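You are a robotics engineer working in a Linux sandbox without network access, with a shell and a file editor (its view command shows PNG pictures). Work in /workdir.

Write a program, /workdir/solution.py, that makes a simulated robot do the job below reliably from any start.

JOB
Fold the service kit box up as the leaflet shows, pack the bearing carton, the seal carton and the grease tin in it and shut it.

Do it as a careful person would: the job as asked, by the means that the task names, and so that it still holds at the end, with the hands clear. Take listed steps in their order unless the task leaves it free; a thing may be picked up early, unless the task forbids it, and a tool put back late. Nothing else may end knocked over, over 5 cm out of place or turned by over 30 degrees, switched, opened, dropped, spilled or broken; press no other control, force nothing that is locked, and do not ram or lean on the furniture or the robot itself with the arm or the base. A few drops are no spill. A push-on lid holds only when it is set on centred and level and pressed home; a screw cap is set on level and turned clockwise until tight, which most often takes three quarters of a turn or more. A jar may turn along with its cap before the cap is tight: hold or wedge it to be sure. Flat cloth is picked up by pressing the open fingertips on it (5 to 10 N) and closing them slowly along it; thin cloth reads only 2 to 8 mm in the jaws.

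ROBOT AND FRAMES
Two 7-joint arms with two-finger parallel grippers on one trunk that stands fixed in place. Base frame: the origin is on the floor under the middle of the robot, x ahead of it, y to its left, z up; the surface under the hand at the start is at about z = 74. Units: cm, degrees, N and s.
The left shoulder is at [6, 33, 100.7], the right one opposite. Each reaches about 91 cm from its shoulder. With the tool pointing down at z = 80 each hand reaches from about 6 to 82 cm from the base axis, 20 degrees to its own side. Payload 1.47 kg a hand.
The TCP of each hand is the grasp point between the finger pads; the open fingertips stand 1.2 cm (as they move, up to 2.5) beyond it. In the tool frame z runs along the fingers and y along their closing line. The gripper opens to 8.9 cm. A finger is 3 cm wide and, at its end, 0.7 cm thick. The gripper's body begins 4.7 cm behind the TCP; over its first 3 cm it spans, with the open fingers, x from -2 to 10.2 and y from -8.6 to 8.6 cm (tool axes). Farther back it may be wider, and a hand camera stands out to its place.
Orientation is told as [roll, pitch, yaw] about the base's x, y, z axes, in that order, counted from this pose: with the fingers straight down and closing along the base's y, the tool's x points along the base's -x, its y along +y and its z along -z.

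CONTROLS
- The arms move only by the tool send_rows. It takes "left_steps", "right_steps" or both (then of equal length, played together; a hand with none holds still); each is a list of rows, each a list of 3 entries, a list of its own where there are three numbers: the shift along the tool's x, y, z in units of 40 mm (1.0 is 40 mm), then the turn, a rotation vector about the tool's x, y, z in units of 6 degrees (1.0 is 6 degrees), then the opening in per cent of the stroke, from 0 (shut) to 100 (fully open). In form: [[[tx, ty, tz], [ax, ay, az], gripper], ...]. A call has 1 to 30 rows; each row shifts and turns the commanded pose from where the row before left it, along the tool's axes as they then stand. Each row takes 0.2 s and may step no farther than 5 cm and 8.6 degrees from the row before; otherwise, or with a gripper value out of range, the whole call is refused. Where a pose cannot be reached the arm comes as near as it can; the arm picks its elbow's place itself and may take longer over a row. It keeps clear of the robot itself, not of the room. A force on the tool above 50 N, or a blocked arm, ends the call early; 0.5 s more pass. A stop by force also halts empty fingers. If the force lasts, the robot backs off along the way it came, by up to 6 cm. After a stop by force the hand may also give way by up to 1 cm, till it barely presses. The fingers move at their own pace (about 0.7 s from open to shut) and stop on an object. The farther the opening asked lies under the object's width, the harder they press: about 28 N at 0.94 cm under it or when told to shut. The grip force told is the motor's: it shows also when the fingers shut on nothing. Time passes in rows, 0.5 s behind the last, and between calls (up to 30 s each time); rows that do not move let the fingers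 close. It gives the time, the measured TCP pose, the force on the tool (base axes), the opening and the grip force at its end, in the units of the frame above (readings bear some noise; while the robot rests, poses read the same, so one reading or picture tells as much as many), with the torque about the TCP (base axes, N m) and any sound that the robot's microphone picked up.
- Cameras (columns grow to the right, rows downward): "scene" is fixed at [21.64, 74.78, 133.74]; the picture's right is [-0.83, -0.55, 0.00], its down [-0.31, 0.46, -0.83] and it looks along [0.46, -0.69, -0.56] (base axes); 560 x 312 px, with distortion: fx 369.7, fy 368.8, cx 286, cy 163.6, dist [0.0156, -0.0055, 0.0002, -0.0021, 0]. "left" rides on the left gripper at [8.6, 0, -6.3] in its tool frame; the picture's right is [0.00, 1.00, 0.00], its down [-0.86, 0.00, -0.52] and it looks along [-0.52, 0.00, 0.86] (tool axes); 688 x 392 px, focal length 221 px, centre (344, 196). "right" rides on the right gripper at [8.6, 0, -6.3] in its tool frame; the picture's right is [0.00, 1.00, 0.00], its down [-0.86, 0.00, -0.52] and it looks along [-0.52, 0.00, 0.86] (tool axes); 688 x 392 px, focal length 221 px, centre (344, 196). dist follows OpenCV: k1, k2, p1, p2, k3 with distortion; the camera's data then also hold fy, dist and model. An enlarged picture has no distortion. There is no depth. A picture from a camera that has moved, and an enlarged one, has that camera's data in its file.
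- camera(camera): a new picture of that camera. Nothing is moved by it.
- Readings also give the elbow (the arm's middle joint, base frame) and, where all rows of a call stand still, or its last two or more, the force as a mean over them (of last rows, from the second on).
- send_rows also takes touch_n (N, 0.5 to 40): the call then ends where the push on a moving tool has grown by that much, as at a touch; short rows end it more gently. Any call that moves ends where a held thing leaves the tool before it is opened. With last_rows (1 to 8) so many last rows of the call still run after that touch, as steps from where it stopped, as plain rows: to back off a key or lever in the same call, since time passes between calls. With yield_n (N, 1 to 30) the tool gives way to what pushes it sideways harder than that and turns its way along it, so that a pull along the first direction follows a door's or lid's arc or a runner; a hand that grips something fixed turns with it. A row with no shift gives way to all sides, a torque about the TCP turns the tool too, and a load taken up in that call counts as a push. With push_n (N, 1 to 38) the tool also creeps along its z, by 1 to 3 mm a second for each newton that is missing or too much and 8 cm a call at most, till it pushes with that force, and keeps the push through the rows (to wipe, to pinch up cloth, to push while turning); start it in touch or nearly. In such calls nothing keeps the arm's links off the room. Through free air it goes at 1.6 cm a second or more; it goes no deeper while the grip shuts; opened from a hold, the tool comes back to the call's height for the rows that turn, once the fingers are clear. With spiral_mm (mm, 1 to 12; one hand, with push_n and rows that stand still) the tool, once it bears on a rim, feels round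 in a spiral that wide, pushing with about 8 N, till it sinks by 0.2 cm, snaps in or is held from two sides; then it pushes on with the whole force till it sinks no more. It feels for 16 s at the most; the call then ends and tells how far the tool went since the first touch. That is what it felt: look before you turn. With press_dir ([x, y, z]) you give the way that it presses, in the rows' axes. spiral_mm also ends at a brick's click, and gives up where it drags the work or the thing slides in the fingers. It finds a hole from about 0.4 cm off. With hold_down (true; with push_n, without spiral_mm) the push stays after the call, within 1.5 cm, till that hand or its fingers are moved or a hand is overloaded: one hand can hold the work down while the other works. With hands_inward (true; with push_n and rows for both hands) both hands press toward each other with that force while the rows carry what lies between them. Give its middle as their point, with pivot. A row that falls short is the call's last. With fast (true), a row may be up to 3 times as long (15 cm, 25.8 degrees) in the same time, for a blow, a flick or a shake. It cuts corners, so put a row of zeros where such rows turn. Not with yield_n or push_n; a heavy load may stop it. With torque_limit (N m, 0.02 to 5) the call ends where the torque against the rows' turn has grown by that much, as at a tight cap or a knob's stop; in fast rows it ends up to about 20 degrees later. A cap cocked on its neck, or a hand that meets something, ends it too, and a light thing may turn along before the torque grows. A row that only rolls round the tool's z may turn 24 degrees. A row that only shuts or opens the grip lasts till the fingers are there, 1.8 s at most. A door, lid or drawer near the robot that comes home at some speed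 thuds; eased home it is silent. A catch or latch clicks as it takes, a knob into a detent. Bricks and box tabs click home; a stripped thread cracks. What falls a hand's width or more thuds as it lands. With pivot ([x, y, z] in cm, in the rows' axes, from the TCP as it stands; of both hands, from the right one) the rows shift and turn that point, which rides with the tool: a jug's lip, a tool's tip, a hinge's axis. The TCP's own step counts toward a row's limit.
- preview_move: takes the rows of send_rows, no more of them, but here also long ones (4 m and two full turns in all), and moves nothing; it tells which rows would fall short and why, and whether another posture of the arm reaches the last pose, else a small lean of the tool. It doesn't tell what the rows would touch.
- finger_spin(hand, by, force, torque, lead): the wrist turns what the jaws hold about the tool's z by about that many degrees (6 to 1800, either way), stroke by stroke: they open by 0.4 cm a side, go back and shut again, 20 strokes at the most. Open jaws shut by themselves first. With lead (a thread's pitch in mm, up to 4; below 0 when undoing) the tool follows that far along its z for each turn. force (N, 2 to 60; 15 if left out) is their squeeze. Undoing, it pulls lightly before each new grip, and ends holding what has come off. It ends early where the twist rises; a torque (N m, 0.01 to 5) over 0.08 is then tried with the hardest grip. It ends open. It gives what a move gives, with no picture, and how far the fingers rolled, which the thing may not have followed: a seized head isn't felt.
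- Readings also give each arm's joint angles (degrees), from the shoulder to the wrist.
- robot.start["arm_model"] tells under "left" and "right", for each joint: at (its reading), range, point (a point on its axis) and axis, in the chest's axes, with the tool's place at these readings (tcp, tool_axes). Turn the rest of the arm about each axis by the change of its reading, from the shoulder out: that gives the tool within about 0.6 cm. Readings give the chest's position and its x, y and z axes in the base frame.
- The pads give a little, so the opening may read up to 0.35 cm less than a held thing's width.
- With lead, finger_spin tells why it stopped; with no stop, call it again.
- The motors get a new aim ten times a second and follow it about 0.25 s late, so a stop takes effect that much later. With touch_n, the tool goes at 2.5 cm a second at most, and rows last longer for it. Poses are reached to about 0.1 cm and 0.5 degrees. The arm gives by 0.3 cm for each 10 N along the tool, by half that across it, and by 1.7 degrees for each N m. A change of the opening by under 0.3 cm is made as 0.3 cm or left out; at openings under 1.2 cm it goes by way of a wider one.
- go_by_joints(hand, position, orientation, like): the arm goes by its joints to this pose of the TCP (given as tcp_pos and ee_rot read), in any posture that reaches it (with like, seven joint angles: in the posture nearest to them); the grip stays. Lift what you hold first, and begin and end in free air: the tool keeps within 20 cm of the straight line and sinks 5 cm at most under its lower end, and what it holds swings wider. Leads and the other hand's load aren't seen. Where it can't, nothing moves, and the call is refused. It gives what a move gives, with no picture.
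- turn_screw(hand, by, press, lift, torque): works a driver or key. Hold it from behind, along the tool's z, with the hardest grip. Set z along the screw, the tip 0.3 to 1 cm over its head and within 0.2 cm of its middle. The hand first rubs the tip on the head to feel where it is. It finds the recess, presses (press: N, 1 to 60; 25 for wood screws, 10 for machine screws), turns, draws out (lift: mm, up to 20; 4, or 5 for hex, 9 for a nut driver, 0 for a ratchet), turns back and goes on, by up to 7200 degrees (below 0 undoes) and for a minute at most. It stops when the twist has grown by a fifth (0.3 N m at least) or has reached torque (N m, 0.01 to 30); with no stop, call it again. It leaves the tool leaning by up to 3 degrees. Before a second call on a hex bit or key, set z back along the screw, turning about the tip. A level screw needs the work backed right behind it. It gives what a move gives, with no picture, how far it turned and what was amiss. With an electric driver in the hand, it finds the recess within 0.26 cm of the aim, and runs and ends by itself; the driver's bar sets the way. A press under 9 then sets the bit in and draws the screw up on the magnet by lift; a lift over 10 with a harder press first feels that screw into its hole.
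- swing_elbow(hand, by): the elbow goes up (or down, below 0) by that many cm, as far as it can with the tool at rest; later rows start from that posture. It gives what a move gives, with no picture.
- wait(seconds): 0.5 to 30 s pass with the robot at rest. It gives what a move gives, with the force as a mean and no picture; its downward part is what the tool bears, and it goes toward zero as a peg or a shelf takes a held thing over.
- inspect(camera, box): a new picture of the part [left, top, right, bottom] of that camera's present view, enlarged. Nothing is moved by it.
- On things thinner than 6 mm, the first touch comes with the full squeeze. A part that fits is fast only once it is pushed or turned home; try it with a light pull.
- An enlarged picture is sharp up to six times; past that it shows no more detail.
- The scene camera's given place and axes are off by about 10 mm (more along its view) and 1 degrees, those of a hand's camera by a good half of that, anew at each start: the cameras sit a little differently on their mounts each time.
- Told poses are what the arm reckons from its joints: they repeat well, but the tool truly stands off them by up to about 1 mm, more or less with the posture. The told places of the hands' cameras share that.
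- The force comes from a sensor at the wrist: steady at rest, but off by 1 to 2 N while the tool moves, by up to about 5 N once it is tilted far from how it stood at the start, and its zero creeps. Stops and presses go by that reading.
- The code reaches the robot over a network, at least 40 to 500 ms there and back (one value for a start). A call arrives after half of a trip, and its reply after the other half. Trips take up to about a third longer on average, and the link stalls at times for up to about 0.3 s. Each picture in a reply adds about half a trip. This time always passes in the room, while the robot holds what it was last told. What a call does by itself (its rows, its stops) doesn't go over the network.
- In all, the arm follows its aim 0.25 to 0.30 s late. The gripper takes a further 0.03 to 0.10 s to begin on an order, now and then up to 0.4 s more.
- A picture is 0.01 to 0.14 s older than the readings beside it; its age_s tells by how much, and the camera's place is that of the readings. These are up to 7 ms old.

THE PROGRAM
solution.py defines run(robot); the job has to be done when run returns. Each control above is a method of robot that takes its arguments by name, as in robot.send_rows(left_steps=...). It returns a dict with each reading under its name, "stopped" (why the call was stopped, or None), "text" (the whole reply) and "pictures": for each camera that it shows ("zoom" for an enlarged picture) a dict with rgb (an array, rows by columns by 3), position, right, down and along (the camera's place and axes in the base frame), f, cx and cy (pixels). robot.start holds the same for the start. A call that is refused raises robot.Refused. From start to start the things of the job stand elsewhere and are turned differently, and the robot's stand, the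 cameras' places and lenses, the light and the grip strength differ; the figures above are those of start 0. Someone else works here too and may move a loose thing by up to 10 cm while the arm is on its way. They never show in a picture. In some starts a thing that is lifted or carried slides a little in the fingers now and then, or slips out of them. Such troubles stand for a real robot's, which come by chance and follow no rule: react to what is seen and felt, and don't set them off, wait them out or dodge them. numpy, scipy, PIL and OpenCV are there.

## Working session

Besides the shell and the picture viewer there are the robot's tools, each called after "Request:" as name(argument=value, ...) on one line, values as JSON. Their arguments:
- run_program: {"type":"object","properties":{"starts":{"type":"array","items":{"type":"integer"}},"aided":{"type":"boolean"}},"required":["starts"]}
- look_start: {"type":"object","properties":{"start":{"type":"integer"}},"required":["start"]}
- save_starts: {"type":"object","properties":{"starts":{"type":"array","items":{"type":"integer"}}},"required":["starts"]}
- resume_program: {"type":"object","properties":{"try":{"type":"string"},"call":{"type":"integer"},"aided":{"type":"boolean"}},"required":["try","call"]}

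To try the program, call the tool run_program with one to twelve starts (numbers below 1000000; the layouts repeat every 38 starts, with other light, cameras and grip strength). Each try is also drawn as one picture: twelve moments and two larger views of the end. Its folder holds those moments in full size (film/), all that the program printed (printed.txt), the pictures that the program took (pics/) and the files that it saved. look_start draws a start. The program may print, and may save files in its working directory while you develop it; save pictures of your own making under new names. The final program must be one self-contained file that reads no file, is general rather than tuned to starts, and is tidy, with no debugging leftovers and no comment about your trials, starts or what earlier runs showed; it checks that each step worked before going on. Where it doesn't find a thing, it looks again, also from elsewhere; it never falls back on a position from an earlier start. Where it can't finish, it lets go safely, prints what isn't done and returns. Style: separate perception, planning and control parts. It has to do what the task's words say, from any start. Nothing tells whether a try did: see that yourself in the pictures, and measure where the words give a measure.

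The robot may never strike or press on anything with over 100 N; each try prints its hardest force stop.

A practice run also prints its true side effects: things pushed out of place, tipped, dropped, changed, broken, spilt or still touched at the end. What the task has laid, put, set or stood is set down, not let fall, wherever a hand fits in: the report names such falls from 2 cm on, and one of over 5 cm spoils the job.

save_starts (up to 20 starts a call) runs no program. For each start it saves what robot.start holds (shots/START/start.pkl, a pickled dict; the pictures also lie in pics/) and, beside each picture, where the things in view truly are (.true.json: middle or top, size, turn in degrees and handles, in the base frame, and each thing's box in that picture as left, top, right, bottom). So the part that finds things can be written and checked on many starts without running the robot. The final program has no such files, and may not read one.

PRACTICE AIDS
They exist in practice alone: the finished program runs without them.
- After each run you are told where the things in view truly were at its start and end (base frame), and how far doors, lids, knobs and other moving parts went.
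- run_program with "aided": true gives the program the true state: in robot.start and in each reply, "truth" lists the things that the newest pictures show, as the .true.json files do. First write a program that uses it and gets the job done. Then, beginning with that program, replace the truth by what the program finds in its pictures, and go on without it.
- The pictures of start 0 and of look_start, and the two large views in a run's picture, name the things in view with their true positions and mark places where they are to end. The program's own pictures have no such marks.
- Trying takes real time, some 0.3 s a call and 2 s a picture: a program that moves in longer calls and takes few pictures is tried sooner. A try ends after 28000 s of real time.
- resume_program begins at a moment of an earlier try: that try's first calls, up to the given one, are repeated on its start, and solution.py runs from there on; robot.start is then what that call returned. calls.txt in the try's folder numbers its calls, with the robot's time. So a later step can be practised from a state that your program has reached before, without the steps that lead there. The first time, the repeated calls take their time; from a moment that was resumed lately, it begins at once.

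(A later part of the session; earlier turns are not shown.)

```bash
cd /workdir; cat src/f_skill.py
```

```text
# ======================================================================
# Control: what the hands do to the box and the things
# ======================================================================

HOVER = TABLE + 12.0
SLIP = vec(0.1, 0.1, 1.5)


class Hands:
    """Both hands and their cameras. One hand works from the box's front end, the other from its lid end."""

    def __init__(self, robot):
        self.rig, self.eyes = Rig(robot), Eyes(robot)
        self.arms = list(self.rig.arms.values())
        self.front = self.back = self.bench = None

    @property
    def box(self):
        return self.eyes.box

    def other(self, arm):
        return self.front if arm is self.back else self.back

    # ------------------------------------------------------------------ looking

    def survey(self):
        """Find the blank, the things and the free table, from several places."""
        eyes = self.eyes
        pictures = list(eyes.pictures)
        for trial in range(3):
            if not eyes.find_blank(pictures):
                pictures = self.view_table(46 + 6 * trial, 22, (-1, 0))
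                eyes.find_blank(pictures)
            self.back, self.front = self.arms[::self.box.lid_side]
            for height, turned in ((28, False), (18, True)):
                for arm, v in ((self.front, -12), (self.back, 26)):
                    x, y, z = self.box.point(-5, v, height)
                    arm.travel(vec(np.clip(x, 36, 60), arm.side * max(arm.side * y, 8), z),
                               tool_axes(-UP, vec(0, arm.side, 0) if turned else vec(1, 0, 0)))
                pictures += eyes.take()
            if eyes.find_blank(pictures):
                break
            pictures = list(eyes.pictures)
        else:
            raise Trouble("the blank was not found")
        pictures += self.view_table(44, 36, (-1, 0))
        eyes.map_table(pictures)
        self.bench = Bench(eyes.clear, eyes.edge)

    def view_table(self, x, y, camera):
        """Pictures from high above both ends of the table."""
        for arm in self.arms:
            arm.let_go()
            arm.rise(TABLE + 28, STROKE)
            arm.travel(vec(x, arm.side * y, TABLE + 28), tool_axes(-UP, vec(camera[0], arm.side * camera[1], 0)))
        return self.eyes.take()

    def look(self, *scans, shapes=({},)):
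        """See with the free hands where the box lies now; if that fails, look again from above its ends."""
        free = [arm for arm in self.arms if not arm.way_out]
        for height in (None, 20, 28):
            for arm in free if height else ():
                self.park(arm, height)
            self.eyes.take([arm.hand for arm in free])
            if self.eyes.follow_box(scans, shapes):
                return
        raise Trouble("the box does not look as it should")

    def find(self, kind):
        """Where a thing lies now. If the newest pictures do not show it, look from elsewhere."""
        found = find_thing(kind, self.eyes.pictures)
        for view in ((44, 36, (-1, 0)), (46, 16, (0, 1)), (58, 30, (1, 0)), (58, 20, (-1, 0))):
            found = found or find_thing(kind, self.view_table(*view))
        if not found:
            raise Trouble(f"the {kind.name} was not found")
        self.eyes.things[kind.name] = found
        return found

    # ------------------------------------------------------------------ getting there

    def park(self, arm, height=20):
        """Wait beyond the hand's own end of the box, looking at it."""
        e = 1 if arm is self.back else -1
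        spot = vec(np.clip(self.box.origin[0], 38, 56), arm.side * max(24, arm.side * self.box.point(0, 6 + 26 * e)[1]), TABLE + height)
        arm.let_go()
        if np.linalg.norm(arm.aim[0] - spot) > 3 or arm.aim[1][1, 0] * arm.side < 0.95:
            arm.rise(HOVER + 2, STROKE)
            arm.travel(spot, tool_axes(-UP, vec(0, arm.side, 0)))

    def step_back(self, arm, v, height=15):
        """Draw a hand back over the middle line of the box, without turning it."""
        arm.let_go(6)
        lifted = vec(*arm.aim[0][:2], max(arm.aim[0][2], TABLE + 10))
        arm.follow([(lifted, arm.aim[1])] + between((lifted, arm.aim[1]), (self.box.point(0, v, height), arm.aim[1], 0.0)))

    def approach(self, arm, pose_at, height=HOVER):
        """Bring a hand over a pose at the box. Unless the box is held, look once more: it may have moved."""
        arm.let_go()
        for looks_left in (2, 1, 0):
            position, axes, opening = pose_at(self.box)
            arm.rise(height, opening)
            arm.travel(vec(*position[:2], max(position[2] + 5, height)), axes, position)
            if looks_left and not self.other(arm).way_out:
                self.look()
            if arm.over(pose_at(self.box)):
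                break
        return pose_at(self.box)

    def hold(self, arm, spot, lean, newtons, camera=None):
        """Pin the card down at a spot with the shut fingertips."""
        if arm.duty == spot and arm.force[2] > newtons / 2:
            return
        self.park(self.other(arm))
        pose = self.approach(arm, lambda box: pressing(box, spot, lean, camera or (0, np.sign(lean[1]))))
        arm.sweep(arm.line(raised(pose, 0.7), 5))
        arm.touch(-UP * 1.6)
        arm.press_down(newtons, self.box.point(*spot))
        arm.duty = spot
        self.look()

    def pinch(self, arm, pose_at, upright_at=None):
        """Take a wall between the fingers. pose_at(box, opening) gives the pose."""
        pose = self.approach(arm, lambda box: pose_at(box, 4.0), TABLE + 10)
        arm.sweep(arm.line(raised(pose, 3.5), 3) + between(raised(pose, 3.5), pose, rows=4))
        arm.way_out = [(upright_at or pose_at)(self.box, opening) for opening in (0.0, 0.0, 0.0, 1.0, 2.5, 4.0, 4.0)]
        arm.follow(arm.line(pose_at(self.box, 0.0), 6))
        if not 0.1 < arm.width < 1.5:
            raise Trouble("the wall is not between the fingers")

    # ------------------------------------------------------------------ moving the blank

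    def drag(self, goal):
        """Slide the box over the table under the fingertips of both hands."""
        u = np.clip(self.bench.edge + 4 - min(self.box.point(0, v)[0] for v in (-3, 20)), -5, 0)
        grips = {self.front: ((u, -3, CARD), (0, -0.25), (0, -1)), self.back: ((u, 20, CARD), (0, 0.25), (0, 1))}
        for looks_left in (1, 0):
            for arm in sorted(grips, key=lambda arm: arm.side * (arm.aim[0][1] - self.box.point(*grips[arm][0])[1])):
                position, axes, _ = pressing(self.box, *grips[arm])
                arm.rise(HOVER, 0.0)
                arm.travel(vec(*position[:2], HOVER), axes, position)
            if looks_left:
                self.look()
            if all(arm.over(pressing(self.box, *grip)) for arm, grip in grips.items()):
                break
        box = self.box
        for arm, grip in grips.items():
            arm.sweep(arm.line(raised(pressing(box, *grip), 0.7), 4))
            arm.touch(-UP * 1.6)
        pressed = {arm: arm.loaded(arm.pose, 9 * UP, box.point(*grip[0])) for arm, grip in grips.items()}
        boxes = [box] * 2 + [box.at(place) for place in self.bench.slide(box, goal + np.clip(goal - box.place, -SLIP, SLIP))]

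        def riding(pose, to):
            rotation = to.axes @ box.axes.T
            return (to.origin + rotation @ (pose[0] - box.origin), rotation @ pose[1]) + tuple(pose[2:])

        stopped = self.rig.together({arm: [riding(pressed[arm], to) for to in boxes] for arm in grips})
        for arm in grips:
            arm.way_out = [raised(arm.aim, 0.5), raised(arm.aim, 1.0)]
            arm.let_go(12)
        if not stopped:
            self.eyes.box = box.at(goal)
        self.look()

    # ------------------------------------------------------------------ breaking a crease

    def heave(self, arm, push=9.0, end=45.0, tilt=4.0, opening=5.0, dip=0.08):
        """With the far side pinned, lever the whole blank up by its near edge, held by friction."""
        def crease_at(box):
            return Crease(box.point(SIDE_U, 0), box.direction(1, 0), box.direction(0, -1), 2 * SIDE_U + WALL)

        def finger(q):
            return crease.grip(q, -tilt, opening, -opening / 2)

        def arc(angle, give):
            along, across = vec(cos(angle), -sin(angle)), vec(sin(angle), cos(angle))
            q = crease.on(angle, length, CARD / 2 - corner - 0.01) + give * along - (0, dip * (angle == 0))
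            return arm.loaded(finger(q), -crease.direction(push * along + 1.2 * min(1, angle / 12) * across), crease.point(q))

        def pushing(angle):
            return (unloaded - arm.force) @ crease.direction((cos(angle), -sin(angle)))

        crease, corner = crease_at(self.box), TIP_THICKNESS * sin(tilt)
        length = crease.length
        self.approach(arm, lambda box: finger((-length - 0.5, 0)))
        arm.sweep(arm.line(finger((-length - 0.5, corner + 1)), 4))
        unloaded = arm.force
        arm.sweep(arm.line(finger((-length - 0.5, corner - 0.1)), 4))
        crease.origin[2] = arm.tip[2] - arm.width / 2 * sin(tilt) - corner
        for s in np.arange(-0.3, 1.0, 0.2):
            arm.sweep(arm.line(finger((s - length, corner - dip)), 2))
            if pushing(0) > 3:
                break
        crease.origin += crease.inward * (crease.section(arm.tip)[0] - arm.width / 2 * cos(tilt) + length)
        give = 0.0
        for _ in range(4):
            arm.sweep(arm.line(arc(0, give), 4))
            if abs(push - pushing(0)) < 1:
                break
            give += np.clip((push - pushing(0)) * 0.05, -0.3, 0.3)
        angles = np.r_[0, 1.5, 4, 7, 10, 13, 16, 20, np.arange(25, end, 5), end]
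        for start, stop in zip(angles, angles[1:]):
            arm.sweep([arc(angle, give) for angle in np.linspace(start, stop, 7)[1:]])
            if pushing(stop) < 0.3:
                arm.shift(-crease.inward * 2.5 + UP * 2, 3)
                return
            give += np.clip((push - pushing(stop)) * 0.04, -0.15, 0.15)
        way = [arc(angle, give * angle / end) for angle in np.linspace(end, 8, 24)[1:]]
        arm.follow(way + between(way[-1], (way[-1][0] - crease.inward * 2.5, way[-1][1]), rows=6))

    def tip_over(self, arm, name, degrees, lift=0.0):
        """With a panel pinned by the other hand, turn the pinched box about that panel's crease."""
        panel, start = PANELS[name], arm.aim
        centre, axis = self.box.point(*panel.hinge), np.cross(UP, self.box.direction(*panel.outward))

        def arc(first, last):
            return [raised(swung(start, centre, axis, angle), lift * sin(angle))
                    for angle in np.linspace(first, last, int(abs(last - first) / 2.2) + 2)[1:]]

        arm.follow(arc(0, degrees))
        reached = np.degrees(np.linalg.norm(rotvec(start[1].T @ arm.aim[1])))
        self.other(arm).let_go()
        arm.follow(arc(reached, 0))
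        arm.let_go(7)

    # ------------------------------------------------------------------ folding

    def lift(self, arm, name, newtons, tilt=15.0, opening=7.0):
        """Raise a panel whose edge already stands off the table upright, on a slanted fingertip."""
        crease = crease_of(self.box, name)
        length, face = crease.length, vec(-sin(tilt), cos(tilt))
        rest = max(self.box.angles[name], np.degrees(0.6 / length))

        def finger(q):
            return crease.grip(q, -tilt, opening, -opening / 2)

        depth = min(1.0, (crease.on(rest, length)[1] - TIP_THICKNESS * sin(tilt) - 0.05) / cos(tilt))
        start = crease.on(rest, length) - face * depth - (0.7, 0)
        self.approach(arm, lambda box: finger(start))
        way = arm.line(finger(start + (0, 1.5)), 4) + between(finger(start + (0, 1.5)), finger(start), rows=3)
        for angle in np.r_[rest, rest, np.arange(rest + 3, 90, 4), 90]:
            late = np.clip((angle - 45) / (45 - tilt), 0, 1)
            slope = (tilt + 14) * (1 - late) + (90 - angle) * late
            force = newtons * min(1, (angle - rest + 1) / 12) / sin(slope + angle) * (1 + 0.15 * late)
            q = (crease.on(angle, length) - face * (depth * (1 - late) + 0.8 * late) if angle < 90 - tilt
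                 else crease.on(angle, length - 0.8))
            way.append(arm.loaded(finger(q), -force * crease.direction((cos(slope), sin(slope))), crease.point(q)))
        arm.follow(way)
        arm.shift(-crease.inward * 3 + UP * 1.5, 3)

    def overbend(self, arm, name, peak, newtons=0.0, seconds=0.0):
        """Fold a raised panel inward past upright, and if asked press it flat for a while."""
        crease, rest = crease_of(self.box, name), min(self.box.angles[name], 85)
        top = crease.length - 0.6
        start = crease.prod(crease.on(rest, top) - (1.0, 0))
        self.approach(arm, lambda box: start, TABLE + 8)
        way = [crease.prod(crease.on(angle, np.interp(angle, (110, 150), (top, top - 0.2))))
               for angle in np.r_[np.arange(rest, peak, 8), peak]]
        arm.sweep(arm.line(start, 4) + way)
        for _ in range(8):
            felt = arm.force[2]
            if not newtons or felt > newtons - 2:
                break
            there = vec(*way[-1][0][:2], arm.pose[0][2] - 0.25 * (felt < 12)), way[-1][1]
            arm.follow(arm.line(arm.loaded(there, min(newtons, felt + 14) * UP, arm.tip), 4))
        if seconds:
            self.rig.call("wait", seconds=seconds)
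        arm.follow(arm.line(way[-1], 3) + way[::-1] + [start, raised(start, 3)])

    def fold_ear(self, arm, k, e, peak, start=-55, back_to=60):
        """Sweep an ear inward from outside while the other hand has its side."""
        first = self.approach(arm, lambda box: behind_ear(box, k, e, start, 1.2), TABLE + 10)
        arm.sweep(arm.line(raised(first, 3), 3) + between(raised(first, 3), first, rows=4))
        arm.follow([behind_ear(self.box, k, e, angle) for angle in np.r_[np.arange(start, peak, 8), peak]])
        last = behind_ear(self.box, k, e, back_to)
        arm.follow([behind_ear(self.box, k, e, angle) for angle in np.arange(peak, back_to, -10)]
                   + [raised(last, z) for z in (0, 1, 2, 3, 4)])

    def hook_front(self, arm, degrees):
        """Push the front wall upright and bend its upper part over the ears."""
        crease, rest = crease_of(self.box, "front wall"), self.box.angles["front wall"]
        start = crease.prod(crease.on(rest, 7.3) - (1.2, 0))
        self.approach(arm, lambda box: start)
        way = [crease.prod(crease.on(angle, 7.3)) for angle in np.r_[np.arange(rest, 90, 8), 90]]
        for angle in np.r_[np.arange(8, degrees, 8), degrees]:
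            q = vec(0, WALL) + crease.on(90 + angle, 3.6)
            way.append(arm.loaded(crease.prod(q), -5 * crease.direction((cos(angle), -sin(angle))), crease.point(q)))
        arm.follow(arm.line(start, 4) + way)
        arm.follow(way[-2::-2] + [start, raised(start, 3)])

    def roll_front(self, arm):
        """Hold the front wall up with one finger and roll the inner wall down inside with the other."""
        crease, angles = crease_of(self.box, "front wall"), self.box.angles
        rest, bent = angles["front wall"], np.clip(angles["wall top"] + angles["inner wall"] - 10, 25, 80)
        wide = 8.6 * vec(cos(58), sin(58))

        def inner(total):
            top = min(90, bent + 10 + (total - bent - 10) * 0.7)
            return vec(0, WALL) + WALL_TOP * vec(sin(top), cos(top)) + crease.on(90 + total, np.interp(total, (110, 135), (2.4, 2.7)))

        outer = crease.on(rest, 3.2) - (1.0, 0)
        start = crease.span(outer, outer + wide)
        back = (start[0] - 7 * start[1][:, 2],) + start[1:]
        self.approach(arm, lambda box: back)
        raising = [crease.span(crease.on(angle, 3.2), crease.on(angle, 3.2) + wide) for angle in np.linspace(rest, 86, 9)]
        outer = crease.on(85, 3.2)
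        stages = [arm.line(back, 4) + between(back, start, rows=6) + raising,
                  [crease.span(outer, point) for point in np.linspace(outer + wide, inner(bent), 14)],
                  [crease.span((-0.15, min(np.interp(total, (bent, 90, 130), (3.3, 2.0, 1.6)), inner(total)[1])), inner(total))
                   for total in np.arange(bent, 136, 5)]]
        for s, z in ((2.55, 1.6), (2.45, 1.0), (2.4, 0.4), (2.2, 0.4)):
            stages.append(between(stages[-1][-1], crease.span((-0.1, z), (s, z)), rows=3))
        stopped = any(arm.follow(stage) for stage in stages)
        low = crease.section(arm.tip)[1]
        for s, lift in ((2.0, 0.15), (1.6, 0.35), (1.2, 0.45), (0.8, 0.45), (0.3, 0.45)):
            stopped = stopped or arm.follow(arm.line(crease.span((-0.1, low + lift), (s, low + lift)), 3))
        arm.follow([arm.aim + (arm.opening + 1,)] * 3 if stopped else
                   [crease.span((outer, low + 0.1), (s, low + 0.1)) for outer, s in ((-0.3, 1.3),) * 3 + ((-1.5, 2.5),) * 3])
        arm.shift(-6 * arm.aim[1][:, 2])
        if stopped:
            raise Trouble("the front wall jammed")

    def seat_front(self, arm):
        """Press on the rolled wall till its tabs are in their slots; gives the height of its top."""
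        crease = crease_of(self.box, "front wall")
        arm.sweep(arm.line(self.approach(arm, lambda box: crease.grip((0.6, 4.8))), 4))
        for z in np.arange(4.2, 2.6, -0.2):
            arm.follow(arm.line(crease.grip((0.6, z)), 2))
            if arm.force[2] > 27:
                break
        height = arm.tip[2] - TABLE
        arm.shift(UP * 6, 4)
        return height

    # ------------------------------------------------------------------ moving the things

    def hover_over(self, thing, goal_at, goal_yaw=None, back=0.0):
        """Plan how to take a thing and bring the hand over it, back cm away from its camera; gives hand and plan."""
        others = [other for name, other in self.eyes.things.items() if name != thing.kind.name]
        arm, carry = plan_transfer(self.arms, self.bench, self.box, thing, others, goal_at(thing, others), goal_yaw)
        if arm.side * self.other(arm).aim[0][1] > -20:
            self.park(self.other(arm))
        position, axes = carry.pose(thing.foot)
        arm.rise(HOVER + 5, STROKE)
        arm.travel(position + UP * CARRY_HOVER - back * axes[:, 0], axes, position)
        return arm, carry

    def reach_for(self, kind, goal_at, goal_yaw):
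        """Bring a hand over a thing and see that it still lies there; gives the hand and its plan."""
        thing, still = self.find(kind), False
        for _ in range(4):
            arm, carry = self.hover_over(thing, goal_at, goal_yaw)
            seen = find_thing(kind, self.eyes.take([arm.hand]))
            if still and not seen:
                return arm, carry
            before, thing = thing, self.find(kind)
            still = np.linalg.norm((thing.foot - before.foot)[:2]) < 1.5
            if still and seen:
                carry.yaw += 0 if kind.round else wrap(thing.yaw - carry.yaw, 90)
                carry.thing = thing
                return arm, carry
        raise Trouble(f"the {kind.name} keeps moving")

    def reach_on_edge(self, kind, arm):
        """Look straight down on a thing that was let go by a wall. If it stands on its edge, plan to lay it aside."""
        near = arm.tip
        if self.box.angles["far side"] < 45 or abs(outside(self.box.local(near), WALLS)) > 6:
            return None
        for back in (8.6, 8.6, 0.0):
            thing = find_on_edge(kind, self.eyes.pictures[0], self.box, near)
            if not thing or find_thing(kind, self.eyes.pictures):
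                return None
            arm, carry = self.hover_over(clear_of_walls(self.box, thing),
                                         lambda thing, others: self.bench.free_spot(thing, others, [self.box]), None, back)
            if back:
                self.eyes.take([arm.hand])
        return arm, carry

    def carry_over(self, arm, carry):
        """Carry a thing low over the table to its goal and set it down there; tells whether it was held all the way."""
        def held():
            return -0.45 < arm.width - carry.width < 0.15

        foot = carry.thing.foot
        foot = vec(*foot[:2], TABLE + CARD * (outside(self.box.local(foot), BLANK) < -2))
        if np.linalg.norm(foot - carry.goal) < 0.8:
            return True
        grab = carry.pose(foot)
        arm.sweep(arm.line(raised(grab, 4) + (carry.width + 2,), 4))
        if not arm.follow(arm.line(raised(grab, 0.1), 10), touch_n=6.0):
            arm.follow([grab + (carry.width - 0.6,)] * 5)
        if held():
            way = [raised(grab, z) for z in np.linspace(0.3, carry.way[0][2] - foot[2], 4)] + carry.route()
            arm.follow(way + way[-1:] + between(way[-1], carry.landing(), rows=4), heed_grip=True)
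        arrived = held()
        if arrived:
            arm.touch(-UP * (arm.tip[2] - TABLE - TIP_HALF_WIDTH * abs(arm.aim[1][2, 0]) - 0.05), 2.5, 0.2)
        arm.follow([arm.aim + (max(arm.width, carry.width) + 0.9,)] * 4)
        arm.shift(UP * CARRY_HOVER, 5)
        self.eyes.take([arm.hand])
        return arrived

    def transfer(self, kind, goal_at, goal_yaw=None):
        """Move a thing to the place that goal_at(thing, others) gives, and see where it has got to."""
        plan = self.reach_for(kind, goal_at, goal_yaw)
        for _ in range(4):
            if plan:
                plan = not self.carry_over(*plan) and self.reach_on_edge(kind, plan[0])
        self.find(kind)

    # ------------------------------------------------------------------ shutting

    def shut_lid(self):
        """Bring the lid over, tuck its flap in behind the front wall and press it down."""
        front, back = self.front, self.back
        self.park(back)
        rim = 0, -8.3, 4.1
        pose = self.approach(front, lambda box: tips_at(box.point(*rim), leaning(box, (0, -0.3), (0, -1)), 0.0, -0.9))
        front.sweep(front.line(raised(pose, 0.7), 4))
        front.touch(-UP * 1.5)
        front.press_down(22, self.box.point(*rim))
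        box = self.box
        wall, lid = box.angles["back wall"], max(box.angles["lid"], 0)

        def on_lid(angle):
            return behind_lid(box, 91, angle, 5, 25)

        def flap_pusher(v):
            return tips_at(box.point(0, v, 4.4), leaning(box, (0, 0), (0, -1)), 0.0, -TIP_HALF_WIDTH)

        def flap_is_in():
            return back.tip[2] - TABLE < 5.2

        first = behind_lid(box, wall, lid, 14, 55, 1.5)
        out = (first[0] - 5 * first[1][:, 2] + box.direction(0, 3),) + first[1:]
        back.rise(HOVER, 0.0)
        back.travel(*raised(out, 5)[:2])
        way = back.line(out) + between(out, first)
        way += [behind_lid(box, angle, lid, np.interp(angle, (40, 90), (14, 10)), 55) for angle in np.linspace(wall, 90, 20)]
        way += between(way[-1], behind_lid(box, 90, lid, 5, 55), rows=6)
        way += [behind_lid(box, 93, angle - 3, 5, np.interp(angle, (0, 60), (55, 25))) for angle in np.linspace(lid, 60, 20)]
        back.sweep(way)
        back.way_out = [raised(on_lid(60), 3)]
        front.let_go(0.1)
        front.shift(box.direction(0, -3.5))
        front.sweep(front.line(flap_pusher(-10.5)))
        back.sweep([on_lid(angle) for angle in np.linspace(60, 75, 6)])
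        front.sweep(front.line(flap_pusher(-7.0), 14))
        front.way_out = [raised(flap_pusher(-10), 1)]
        for v in (-7.0, -6.7, -6.4, -6.1):
            back.sweep([on_lid(77)] * 3)
            front.sweep(front.line(flap_pusher(v), 3))
            for angle in range(79, 112, 4):
                back.sweep([on_lid(angle)] * 3)
                if flap_is_in() or back.force[2] > 19:
                    break
            if not flap_is_in():
                front.sweep(front.line(flap_pusher(v - 0.7), 7))
            if flap_is_in():
                break
        else:
            raise Trouble("the flap does not go in")
        front.let_go(5)
        for angle in range(90, 112, 4):
            back.follow([on_lid(angle)] * 3)
            if back.force[2] > 12:
                break
        back.way_out = []
        back.shift(UP * 1.5, 6)

    def press_lid_home(self):
        """Press on the lid over its flap; gives the height at which it stands there."""
        arm = self.back
        self.step_back(self.front, -30, 18)
        pose = pressing(self.box, (0, -5, 6.5), (0, 0.3), (0, -1))
        arm.sweep(arm.line(pose, 5))
        arm.touch(-UP * 3.6, 8.0)
        height = arm.tip[2] - TABLE - TIP_HALF_WIDTH * abs(pose[1][2, 0])
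        arm.shift(UP * 1.5, 4)
        return height
```

```bash
cd /workdir; cat src/g_job.py
```

```text
# ======================================================================
# The job: its steps, each checked and tried again
# ======================================================================

EFFORTS = (125, 0, 0), (138, 0, 0), (150, 0, 0), (150, 14, 3), (150, 28, 12), (150, 38, 28)
FRONT_SHAPES = [dict(zip(("front wall", "wall top", "inner wall"), angles))
                for angles in ((42, 0, 0), (36, 38, 0), (49, 45, 0), (50, 55, 20), (52, 57, 50), (52, 60, 80), (89, 80, 99))]
LID_SHAPES = [dict(zip(("back wall", "lid", "flap"), angles)) for angles in ((20, 0, 45), (42, 35, 55), (88, 92, 87))]


class Job(Hands):
    """Folding the box in the leaflet's order, packing it and shutting it."""

    def __init__(self, robot):
        super().__init__(robot)
        self.kept = 0.5
        self.locked = False

    def steps(self):
        return [("find the blank", self.survey),
                ("fold the sides up", self.fold_sides),
                ("fold the ears in", self.fold_ears),
                ("roll the front wall over and lock it", self.fold_front),
                ("fold the wings and the flap", self.fold_lid_parts),
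                ("fold the back wall", self.fold_back),
                ("pack the cartons and the tin", self.pack),
                ("shut the lid", self.shut)]

    def angle(self, name):
        return self.box.angles[name]

    def until(self, done, action, tries, what, scans=(), shapes=({},)):
        """Repeat an action until its result is seen; after trouble, free the hands and look anew."""
        for trial in range(tries):
            if done():
                return
            try:
                action(trial)
            except Trouble as trouble:
                print(f"{what}: {trouble}")
                self.stand_back()
                self.look(*scans, shapes=shapes)
        if not done():
            raise Trouble(f"{what} did not work")

    def stand_back(self):
        for arm in sorted(self.arms, key=lambda arm: bool(arm.duty)):
            arm.let_go()
            arm.rise(HOVER + 2)
        for arm in self.arms:
            self.park(arm)

    def square_up(self, slack=(2.0, 2.5, 6.0)):
        """Have the box at the work place, with none of the things in the way."""
        def goal():
            return self.bench.work_place(self.box.lid_side)

        def boxes():
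            return [self.box] + [self.box.at(place) for place in self.bench.slide(self.box, goal())]

        def in_the_way():
            swept = boxes()
            return [thing.kind for thing in self.eyes.things.values() if self.bench.in_the_way(thing.foot, swept)]

        def tidy(_):
            if in_the_way():
                self.transfer(in_the_way()[0], lambda thing, others: self.bench.free_spot(thing, others, boxes()))
                self.stand_back()
                self.look()
            else:
                self.stand_back()
                self.drag(goal())

        for kind in KINDS:
            if kind.name not in self.eyes.things:
                self.find(kind)
        self.until(lambda: (np.abs(self.box.place - goal()) < slack).all() and not in_the_way(), tidy, 12, "making room")

    # ------------------------------------------------------------------ the panels

    def break_crease(self, name):
        """New creases are too stiff to be lifted: pin the panel and turn the rest of the box about it."""
        front, back = self.front, self.back
        k = -1 if "near" in name else 1
        if name == "far side":
            self.hold(back, (11, 1.5, CARD), (0, 0.35), 30)
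            self.heave(front)
            self.step_back(front, -16)
            back.let_go()
        elif name == "near side":
            self.hold(back, (-11, 1.5, CARD), (0, 0.35), 30)
            self.pinch(front, lambda box, opening: astride_side(box, 1, -4, -20, opening))
            self.tip_over(front, name, 36)
        elif name == "front wall":
            self.hold(front, (2, -10, CARD), (0, -0.6), 30)
            self.pinch(back, lambda box, opening: astride_side(box, -1, 3, 30, opening))
            self.tip_over(back, name, 48)
        elif name == "back wall":
            self.hold(back, (-1, 10.2, CARD), (0, 0.8), 24, (1, 0))
            self.pinch(front, lambda box, opening: astride_side(box, -1, -4, -35, opening))
            self.tip_over(front, name, 60)
        elif name == "flap":
            self.hold(back, (0, 29, CARD), (0, 0.35), 24, (1, 0))
            self.pinch(front, lambda box, opening: astride_side(box, -1, 0, -20, opening))
            self.tip_over(front, name, 43)
        else:
            self.hold(back, (10.5 * k, 20, CARD), (0.12 * k, 0.3), 24)
            self.pinch(front, lambda box, opening: astride_front(box, -k, opening))
            self.tip_over(front, name, 37, 0.6)
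        self.stand_back()
        self.look((name, -2, 42))

    def hold_for(self, name):
        """Hold the box down with the hand that does not work on this panel; gives the one that does."""
        if "wing" in name or name == "flap":
            self.hold(self.front, (0, 15.5, CARD), (0, -0.45), 30)
            return self.back
        self.hold(self.back, (0, 4, CARD), (0, 0.4), 30)
        return self.front

    def look_after(self, arm, *scans):
        self.step_back(arm, -11 if arm is self.front else 32)
        self.look(*scans)

    def raise_panel(self, name):
        """Bring a panel from flat to the slant at which it rests once it has been upright."""
        def advance(trial):
            if self.angle(name) < (7 if trial < 3 else 12):
                self.break_crease(name)
                return
            arm = self.hold_for(name)
            self.lift(arm, name, (2 if name == "front wall" else 4.5) + 0.7 * trial)
            self.look_after(arm, (name, 2, 74))

        self.until(lambda: self.angle(name) > 30, advance, 8, f"raising the {name}", [(name, -2, 130)])

    def stand_up(self, name):
        """Overbend a panel, harder each time, till it rests upright."""
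        self.raise_panel(name)
        if self.angle(name) < 70:
            self.kept = self.angle(name) / 90
        first = int(np.interp(self.kept, (0.5, 0.53, 0.58, 0.63, 0.68), (4.5, 3.5, 2.5, 1.5, 0.5))) - ("wing" in name)
        efforts = list(EFFORTS[max(first, 0):])
        ears = [(ear, -56, 8) for ear, panel in PANELS.items() if panel.parent == name]

        def bend(_):
            arm = self.hold_for(name)
            self.overbend(arm, name, *efforts[0])
            efforts.pop(0)
            self.look_after(arm, (name, 34, 102), *ears)

        self.until(lambda: self.angle(name) > 88 or not efforts, bend, len(efforts) + 2, f"folding the {name}", [(name, -2, 130)])
        if self.angle(name) < 78:
            raise Trouble(f"the {name} does not stay up")

    def fold_sides(self):
        self.square_up((0.7 if self.bench.edge > 37 else 1.2, 2.0, 3.0))
        for name in ("far side", "near side"):
            self.stand_up(name)

    def fold_ears(self):
        self.stand_back()
        self.look()
        self.square_up()
        for k, e in product(SIDES, ENDS):
            self.tuck_ear(k, e, f"{SIDES[k]} {ENDS[e]} ear")

    def tuck_ear(self, k, e, name):
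        """Fold an ear in. One that only points inward after three sweeps is left for its wall to push home."""
        sweeps = []

        def sweep(trial):
            self.turn_ear(k, e, name, trial)
            sweeps.append(trial)

        self.until(lambda: self.angle(name) > (64 if len(sweeps) < 3 else 24), sweep, 5, f"folding the {name}",
                   [(f"{SIDES[k]} side", 58, 118)])

    def turn_ear(self, k, e, name, trial):
        arm = self.back if e > 0 else self.front
        holder = self.other(arm)
        self.pinch(holder, lambda box, opening: astride_side(box, k, -2.5 * e, -22 * e, opening, EAR_LEAN),
                   lambda box, opening: astride_side(box, k, -2.5 * e, -22 * e, opening, -1))
        self.eyes.expect({f"{SIDES[k]} side": 90 - EAR_LEAN})
        self.fold_ear(arm, k, e, min(82 / max(self.kept, 0.52) + 6 * trial, 168))
        for hand in (arm, holder):
            self.step_back(hand, 17 if hand is self.back else -17, 13)
        self.eyes.expect({name: 85})
        self.look((f"{SIDES[k]} side", 70, 118))
        self.eyes.measure_ear(name)

    def fold_front(self):
        self.stand_back()
        self.look()
        self.square_up()
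        self.raise_panel("front wall")
        self.until(lambda: self.locked, self.roll_and_lock, 6, "locking the front wall", shapes=FRONT_SHAPES)
        self.eyes.expect({name: 90 for name in PANELS if re.search("side|front|top|inner", name)}, fixed=True)

    def roll_and_lock(self, trial):
        def hooked():
            return self.angle("wall top") + self.angle("inner wall") > 26

        def standing():
            return self.angle("front wall") > 66

        self.square_up((4, 8, 15))
        arm = self.hold_for("front wall")
        if not standing() and (trial % 3 == 2 or not hooked()):
            self.hook_front(arm, 105 + 4 * trial)
            self.look_after(arm, ("wall top", 0, 80), ("front wall", 22, 62))
        if not standing():
            self.roll_front(self.hold_for("front wall"))
            self.eyes.expect({"wall top": 80, "inner wall": 98})
            self.look_after(arm, ("front wall", 30, 94))
        if standing():
            height = self.seat_front(arm)
            self.eyes.expect({"wall top": 90, "inner wall": 89})
            self.look_after(arm, ("front wall", 30, 94))
            self.locked = standing() and 3.6 < height < 4.2 and bool(self.rig.clicks or trial)
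        if not self.locked:
            raise Trouble("it is not locked yet")

    def fold_lid_parts(self):
        self.stand_back()
        self.look()
        self.square_up()
        for name in ("near wing", "far wing", "flap"):
            self.until(lambda: self.angle(name) > 7, lambda _: self.break_crease(name), 3, f"breaking the {name}",
                       [(name, -2, 42)])
        for name in ("near wing", "far wing"):
            self.stand_up(name)
        self.raise_panel("flap")

    def fold_back(self):
        self.stand_back()
        self.look()
        self.square_up()
        self.until(lambda: self.angle("back wall") > 12, lambda _: self.break_crease("back wall"), 3, "breaking the back wall",
                   [("back wall", -2, 42)])
        self.seat_front(self.front)
        self.stand_back()

    # ------------------------------------------------------------------ packing and shutting

    def packed(self, kind):
        thing = self.eyes.things[kind.name]
        return (outside(self.box.local(thing.corners()), ((-7.6, -6.9), (7.6, 7.7))) < 0).all()

    def pack(self):
        def put_in(_):
            kind = next(kind for kind in KINDS if not self.packed(kind))
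            self.transfer(kind, lambda thing, others: self.box.point(*SLOTS[kind.name], CARD), self.box.place[2])
            self.stand_back()
            self.step_back(self.front, -6, 20)
            self.look()
            for kind in KINDS:
                self.find(kind)

        self.until(lambda: all(map(self.packed, KINDS)), put_in, 9, "packing")

    def shut(self):
        heights = [99.0]

        def close(_):
            self.shut_lid()
            heights.append(self.press_lid_home())
            self.eyes.expect({"back wall": 90, "lid": 92, "flap": 87})
            self.stand_back()
            self.look(("lid", 0, 96), ("back wall", 30, 94))

        self.until(lambda: heights[-1] < 4.4 and self.angle("back wall") + self.angle("lid") > 165,
                   close, 4, "shutting the lid", [("back wall", -2, 94), ("lid", -2, 96)], LID_SHAPES)


def run(robot):
    job = Job(robot)
    steps = job.steps()
    try:
        while steps:
            steps[0][1]()
            steps.pop(0)
        print("The box is folded, packed and shut.")
    except (Trouble, robot.Refused) as trouble:
        print(f"Stopped: {trouble}. Not done: {'; '.join(name for name, _ in steps)}.")
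        for arm in job.arms:
            arm.let_go()
            arm.rise(HOVER + 2)
```

```bash
cd /workdir; cat src/a_geom.py src/c_box.py src/b_arm.py
```

```text
import re
from collections import namedtuple
from itertools import product

import cv2
import numpy as np
from scipy.optimize import least_squares
from scipy.spatial.transform import Rotation

# ======================================================================
# Geometry helpers
# ======================================================================

HANDS = ("left", "right")
UP = np.array([0.0, 0.0, 1.0])
TOOL_DOWN = np.diag([-1.0, 1.0, -1.0])
STROKE = 8.88
TIP_THICKNESS = 0.6
TIP_HALF_WIDTH = 1.5


class Trouble(Exception):
    """A step could not be done."""


def vec(*values):
    return np.array(values, float)


def unit(v):
    v = np.asarray(v, float)
    return v / np.linalg.norm(v)


def sin(degrees):
    return np.sin(np.radians(degrees))


def cos(degrees):
    return np.cos(np.radians(degrees))


def wrap(degrees, period=360.0):
    return (degrees + period / 2) % period - period / 2


def outside(points, zone):
    """How far points lie outside a rectangular zone; below zero inside it."""
    low, high = np.array(zone)
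    beyond = np.maximum(low - points[..., :len(low)], points[..., :len(low)] - high)
    return np.linalg.norm(np.maximum(beyond, 0), axis=-1) + np.minimum(beyond.max(-1), 0)


def spun(rotation_vector):
    return cv2.Rodrigues(np.asarray(rotation_vector, float))[0]


def turn(axis, degrees):
    return spun(unit(axis) * np.radians(degrees))


def rotvec(matrix):
    return Rotation.from_matrix(matrix).as_rotvec()


def tool_axes(along, camera_side):
    """Tool axes with the fingers along one direction and the camera toward another."""
    z = unit(along)
    x = unit(np.asarray(camera_side, float) - z * (z @ camera_side))
    return np.column_stack([x, np.cross(z, x), z])


def tip_length(opening):
    """How far the fingertips stand beyond the TCP at this opening."""
    spread = 3.546 - (STROKE - opening) / 2
    return np.sqrt(5.5 ** 2 - spread ** 2) - 3.004


def tips_at(point, axes, opening=0.0, across=0.0):
    """The pose that puts the fingertips at a point; across picks a place along the tips' width."""
    return point - axes @ (across, 0, tip_length(opening)), axes, opening


def raised(pose, height):
    return (pose[0] + UP * height,) + tuple(pose[1:])


def swung(pose, centre, axis, degrees):
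    """A pose turned about a line."""
    rotation = turn(axis, degrees)
    return (centre + rotation @ (pose[0] - centre), rotation @ pose[1]) + tuple(pose[2:])


def between(start, end, step=3.0, angle=8.0, rows=1):
    """Evenly spaced poses on the straight way from one pose to another."""
    (p, a), (q, b) = start[:2], end[:2]
    spin = rotvec(a.T @ b)
    n = int(max(rows, np.ceil(np.linalg.norm(q - p) / step), np.ceil(np.degrees(np.linalg.norm(spin)) / angle)))
    return [(p + (q - p) * k / n, a @ spun(spin * k / n)) + tuple(end[2:])
            for k in range(1, n + 1)]


class Kinematics:
    """One arm's joint model, used to choose plain elbow-up postures."""

    def __init__(self, model, chest, chest_axes):
        axes = np.array(chest_axes, float).T
        self.at = np.array(model["at"], float)
        self.range = np.array(model["range"], float)
        self.axis = [axes @ unit(a) for a in model["axis"]]
        self.point = [chest + axes @ p for p in model["point"]]
        self.tcp = chest + axes @ model["tcp"]
        self.tool = Rotation.from_matrix(axes @ np.array(model["tool_axes"], float).T).as_matrix()

    def reach(self, position, axes):
        """The line from the shoulder to the wrist for a pose of the tool."""
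        return position + axes[:, 2] * ((self.point[5] - self.tcp) @ self.tool[:, 2]) - self.point[1]

    def chain(self, joints):
        """The tool's pose, and a point on each joint's axis with that axis."""
        rotation, shift, hinges = np.eye(3), np.zeros(3), []
        for axis, point, change in zip(self.axis, self.point, joints - self.at):
            hinges.append((rotation @ point + shift, rotation @ axis))
            step = turn(axis, change)
            shift = shift + rotation @ (point - step @ point)
            rotation = rotation @ step
        return rotation @ self.tcp + shift, rotation @ self.tool, hinges

    def forward(self, joints):
        return self.chain(joints)[:2]

    def give(self, joints, force, torque):
        """Shift (cm) and turn (rad) of the tool under a force (N) and a torque (N m)."""
        tcp, axes, hinges = self.chain(joints)
        jacobian = np.array([np.concatenate([np.cross(a, tcp - p) / 100, a]) for p, a in hinges]).T
        motion = jacobian @ jacobian.T @ np.concatenate([force, torque]) / 950
        along = axes[:, 2] * (axes[:, 2] @ force)
        return 100 * motion[:3] + 0.027 * along + 0.019 * (force - along), motion[3:] + 0.028 * torque

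    def posture(self, position, axes):
        """Joint angles that reach the pose with the elbow up and the wrist bent, or None."""
        reach = self.reach(position, axes)
        heading = np.degrees(np.arctan2(reach[1], reach[0]))
        camera = np.degrees(np.arctan2(axes[1, 0], axes[0, 0]))
        mirror = np.sign(self.axis[0][2])
        seed = vec(mirror * heading, 15, 0, 125, 0, 40, mirror * np.clip(wrap(heading - camera), -165, 165))

        def error(joints):
            p, r = self.forward(joints)
            return np.concatenate([p - position, 20 * rotvec(r.T @ axes), 0.001 * (joints - seed)[[2, 4]],
                                   [0.003 * max(20 - joints[5], 0)]])

        fit = least_squares(error, seed, bounds=(self.range[:, 0] + 3, self.range[:, 1] - 3), max_nfev=60)
        return fit.x if np.abs(fit.fun[:6]).max() < 0.2 else None


# ======================================================================
# The box as a set of hinged panels
# ======================================================================
# In the box's frame u runs away from the robot, v from the front wall to the lid and z up
# from the table. Panels are drawn where they lie in the flat blank.

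TABLE = 74.0
CARD = 0.3
SIDE_U, FRONT_V, EAR_V, WALL, LID_V, WING_U, FLAP_V = 9.15, 8.15, 7.82, 3.81, 11.96, 8.7, 27.26
WALL_TOP, WING_DEPTH, FLAP_DEPTH = 0.67, 3.0, 2.93
WALLS = (-SIDE_U, -EAR_V), (SIDE_U, FRONT_V)
SIDES = {1: "far", -1: "near"}
ENDS = {-1: "front", 1: "back"}

Panel = namedtuple("Panel", "parent hinge outward outline")


def blank_panels():
    def across(parent, start, end, *half_widths):
        half = list(zip(half_widths, (start, end)))
        return Panel(parent, vec(0, start, CARD / 2), vec(0, np.sign(end - start), 0),
                     np.array(half + [(-u, v) for u, v in half[::-1]]))

    panels = {
        "base": across(None, -FRONT_V, FRONT_V, SIDE_U, SIDE_U),
        "front wall": across("base", -FRONT_V, -FRONT_V - WALL, 9.25, 9.25),
        "wall top": across("front wall", -FRONT_V - WALL, -FRONT_V - WALL - WALL_TOP, 8.85, 8.85),
        "inner wall": across("wall top", -FRONT_V - WALL - WALL_TOP, -16.3, 8.8, 8.62),
        "back wall": across("base", FRONT_V, LID_V, 9.25, 9.25),
        "lid": across("back wall", LID_V, FLAP_V, WING_U, WING_U),
        "flap": across("lid", FLAP_V, FLAP_V + FLAP_DEPTH, 8.16, 7.1),
    }
    for k, side in SIDES.items():
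        def mirrored(*outline):
            return np.array(outline) * (k, 1)

        rim = 12.92
        panels[f"{side} side"] = Panel("base", vec(k * SIDE_U, 0, CARD / 2), vec(k, 0, 0),
                                       mirrored((SIDE_U, -EAR_V), (rim, -EAR_V), (rim, EAR_V), (SIDE_U, EAR_V)))
        for e, end in ((-1, -12.75), (1, 12.34)):
            panels[f"{side} {ENDS[e]} ear"] = Panel(
                f"{side} side", vec(0, e * EAR_V, CARD / 2), vec(0, e, 0),
                mirrored((9.4, e * EAR_V), (12.74, e * EAR_V), (12.74, end - 2 * e), (11.75, end), (9.4, end)))
        panels[f"{side} wing"] = Panel(
            "lid", vec(k * WING_U, 0, CARD / 2), vec(k, 0, 0),
            mirrored((WING_U, 12.6), (9.75, 13.1), (10.6, 13.85), (11.3, 14.85), (11.7, 16.1), (11.7, 25.4), (WING_U, 26.53)))
        panels[f"{side} tab"] = Panel("inner wall", vec(0, -16.3, CARD / 2), vec(0, -1, 0),
                                      mirrored((3.3, -16.3), (6.8, -16.3), (6.6, -16.6), (3.5, -16.6)))
    return panels


PANELS = blank_panels()


class Box:
    """Where the box lies (x, y, yaw), which side its lid is on and how far each crease is folded."""

    def __init__(self, place, lid_side, angles=None):
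        self.place, self.lid_side = np.array(place, float), lid_side
        self.angles = {**dict.fromkeys(PANELS, 0.0), **(angles or {})}
        self.origin = vec(*self.place[:2], TABLE)
        self.axes = turn(UP, self.place[2]) * (1, lid_side, 1)

    def at(self, place):
        return Box(place, self.lid_side, self.angles)

    def folded(self, angles):
        return Box(self.place, self.lid_side, {**self.angles, **angles})

    def point(self, u, v, z=0.0):
        return self.origin + self.axes @ (u, v, z)

    def direction(self, u, v, z=0.0):
        return self.axes @ (u, v, z)

    def local(self, points):
        return (points - self.origin) @ self.axes

    def frames(self):
        """For each panel, the matrix and the shift that take it from the flat blank into the room."""
        frames = {None: (self.axes, self.origin)}
        for name, panel in PANELS.items():
            matrix, shift = frames[panel.parent]
            fold = spun(vec(panel.outward[1], -panel.outward[0], 0) * np.radians(self.angles[name]))
            frames[name] = matrix @ fold, shift + matrix @ (panel.hinge - fold @ panel.hinge)
        return frames

    def corners(self):
        """The corners of each panel, of both its faces."""
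        frames = self.frames()
        return {name: prism(panel.outline, 0, CARD) @ frames[name][0].T + frames[name][1]
                for name, panel in PANELS.items()}


def prism(outline, bottom, top):
    return np.vstack([np.c_[outline, np.full(len(outline), z)] for z in (bottom, top)])


def rim_points(panel, spacing=0.6):
    """Points along a panel's outline, with the outline's outward normal at each."""
    points, normals = [], []
    for start, end in zip(panel.outline, np.roll(panel.outline, -1, 0)):
        count = int(np.linalg.norm(end - start) / spacing)
        normal = unit((end - start)[::-1] * (1, -1))
        normal *= np.sign(normal @ (start - panel.outline.mean(0)))
        points += [(*(start + (end - start) * (i + 1) / (count + 1)), 0) for i in range(count)]
        normals += [(*normal, 0)] * count
    return np.array(points), np.array(normals)


RIMS = {name: rim_points(panel) for name, panel in PANELS.items()}


# ======================================================================
# Control: the arms
# ======================================================================

class Rig:
    """The robot with its latest readings and its two arms."""

    def __init__(self, robot):
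        self.robot = robot
        self.reading = dict(robot.start)
        self.clicks = 0
        self.arms = {hand: Arm(self, hand) for hand in HANDS}

    def call(self, control, **arguments):
        reply = getattr(self.robot, control)(**arguments)
        self.reading.update(reply)
        self.clicks += sum(line.count("click") for line in re.findall(r"heard:.*", reply["text"]))
        for hand, arm in self.arms.items():
            if f"({hand} hand)" in (reply["stopped"] or "") and hand + "_steps" not in arguments:
                arm.aim = arm.pose
        return reply

    def together(self, ways):
        """Play one way of equal length for each arm; gives why it stopped early, or None."""
        for first in range(0, len(next(iter(ways.values()))), 30):
            parts = {arm: way[first:first + 30] for arm, way in ways.items()}
            stopped = self.call("send_rows", **{arm.hand + "_steps": arm.rows(part) for arm, part in parts.items()})["stopped"]
            for arm, part in parts.items():
                arm.aim = arm.pose if stopped else tuple(part[-1][:2])
            if stopped:
                return stopped
        return None


class Arm:
    """One arm. It keeps the pose last asked for, since rows count from there."""

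    def __init__(self, rig, hand):
        self.rig, self.hand = rig, hand
        start = rig.reading
        self.side = 1.0 if hand == "left" else -1.0
        self.model = Kinematics(start["arm_model"][hand], np.array(start["chest position"]), start["chest axes"])
        self.aim = self.pose
        self.opening = min(self.width, STROKE)
        self.way_out = []
        self.duty = None

    def read(self, name):
        return np.array(self.rig.reading[f"{self.hand}_{name}"], float)

    @property
    def pose(self):
        return self.read("tcp_pos"), Rotation.from_euler("xyz", self.read("ee_rot"), degrees=True).as_matrix() @ TOOL_DOWN

    @property
    def force(self):
        return self.read("contact_force")

    @property
    def width(self):
        return float(self.read("width"))

    @property
    def tip(self):
        position, axes = self.pose
        return position + axes[:, 2] * tip_length(self.width)

    def over(self, pose):
        return np.linalg.norm((pose[0] - self.aim[0])[:2]) < 2.5

    def rows(self, way):
        (p, a), opening, rows = self.aim, self.opening, []
        for q, b, *rest in way:
            opening = rest[0] if rest else opening
            rows.append([(a.T @ (q - p) / 4).tolist(), (np.degrees(rotvec(a.T @ b)) / 6).tolist(),
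                         float(np.clip(100 * opening / STROKE, 0, 100))])
            p, a = q, b
        return rows

    def follow(self, way, heed_grip=False, **options):
        """Play a list of (position, axes[, opening]); gives why it stopped early, or None.

        Card that leaves the fingers ends the way only with heed_grip."""
        way = [pose for start, end in zip([self.aim] + way, way) for pose in between(start, end, 4.5, 8.4)]
        while way:
            part, way = way[:30], way[30:]
            rows = self.rows(part)
            reply = self.rig.call("send_rows", **{self.hand + "_steps": rows}, **options)
            stopped = reply["stopped"]
            if not stopped:
                self.aim, self.opening = tuple(part[-1][:2]), rows[-1][2] * STROKE / 100
                if "short by" in reply["text"] and np.linalg.norm(self.pose[0] - self.aim[0]) > 1.5:
                    self.aim = self.pose
                    return "out of reach"
                continue
            found = re.search(r"in row (\d+)", stopped)
            row = min(int(found.group(1)), len(part)) - 1 if found else len(part) - 1
            self.opening = rows[row][2] * STROKE / 100
            before, after = (self.aim if row == 0 else part[row - 1]), part[row]
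            line = after[0] - before[0]
            if "row's line" in stopped and line @ line > 1e-8:
                share = (self.pose[0] - before[0]) @ line / (line @ line)
                spin = rotvec(before[1].T @ after[1]) * np.clip(share, 0, 1)
                self.aim = before[0] + line * share, before[1] @ spun(spin)
            else:
                self.aim = self.pose
            if heed_grip or "left the tool" not in stopped:
                return stopped
            rest = part[row + 1:] or part[-1:]
            way = between(self.aim, rest[0], 4.5, 8.4) + rest[1:] + way
        return None

    def sweep(self, way, **options):
        """Play a way that has to run to its end."""
        stopped = self.follow(way, **options)
        if stopped:
            raise Trouble(f"the {self.hand} hand was stopped: {stopped}")

    def line(self, pose, rows=1, step=3.0):
        return between(self.aim, pose, step, rows=rows)

    def shift(self, by, rows=1, step=3.0, **options):
        return self.follow(self.line((self.aim[0] + by, self.aim[1]), rows, step), **options)

    def rise(self, z, opening=None):
        """Go straight up to this height, if below it."""
        opening = self.opening if opening is None else opening
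        if self.aim[0][2] < z - 0.5 or abs(opening - self.opening) > 0.3:
            self.follow(self.line((vec(*self.aim[0][:2], max(z, self.aim[0][2])), self.aim[1], opening), 2))

    def travel(self, position, axes, work=None):
        """Go through free air to a pose, in the plain posture that suits the place of the work there."""
        postures = (self.model.posture(place, axes) for place in (work, position) if place is not None)
        posture = next((posture for posture in postures if posture is not None), None)
        if posture is None:
            raise Trouble(f"the {self.hand} hand cannot reach {np.round(position, 1)}")
        angles = Rotation.from_matrix(axes @ TOOL_DOWN).as_euler("xyz", degrees=True)
        try:
            self.rig.call("go_by_joints", hand=self.hand, position=position.tolist(),
                          orientation=angles.tolist(), like=posture.tolist())
        except self.rig.robot.Refused:
            self.follow(self.line((position, axes)))
        if np.linalg.norm(self.pose[0] - position) > 0.6:
            self.aim = self.pose
            raise Trouble(f"the {self.hand} hand did not get to {np.round(position, 1)}")
        self.aim = position, axes

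    def loaded(self, pose, force, point):
        """What to ask for so that the tool stands at a pose while a force bears on a point of it."""
        shift, spin = self.model.give(self.read("joint angles"), force, np.cross(point - pose[0], force) / 100)
        return (pose[0] - shift, spun(-spin) @ pose[1]) + tuple(pose[2:])

    def touch(self, by, newtons=3.0, step=0.3):
        """Move until something is felt; tells whether it was."""
        return self.shift(by, step=step, touch_n=newtons) is not None

    def press_down(self, newtons, point):
        """From a touch, press straight down and keep the force while the other hand works."""
        pose = self.pose
        goal = self.loaded(pose, newtons * UP, point)
        self.way_out = between(goal, pose, rows=4) + [raised(pose, z) for z in (0.3, 0.6)]
        self.follow(self.line(goal, 4))
        way = unit(goal[0] - pose[0])
        self.rig.call("send_rows", **{self.hand + "_steps": self.rows([self.aim] * 2)},
                      push_n=-newtons * way[2], hold_down=True, press_dir=(self.aim[1].T @ way).tolist())

    def let_go(self, rise=9.0):
        """Undo a press or a pinch the way it was put on, so that nothing is dragged, and rise."""
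        way, self.way_out, self.duty = self.way_out, [], None
        if way:
            if self.follow(way + between(way[-1], raised(way[-1], rise), rows=4)):
                self.shift(UP * rise, 4)
            self.aim = self.pose
```

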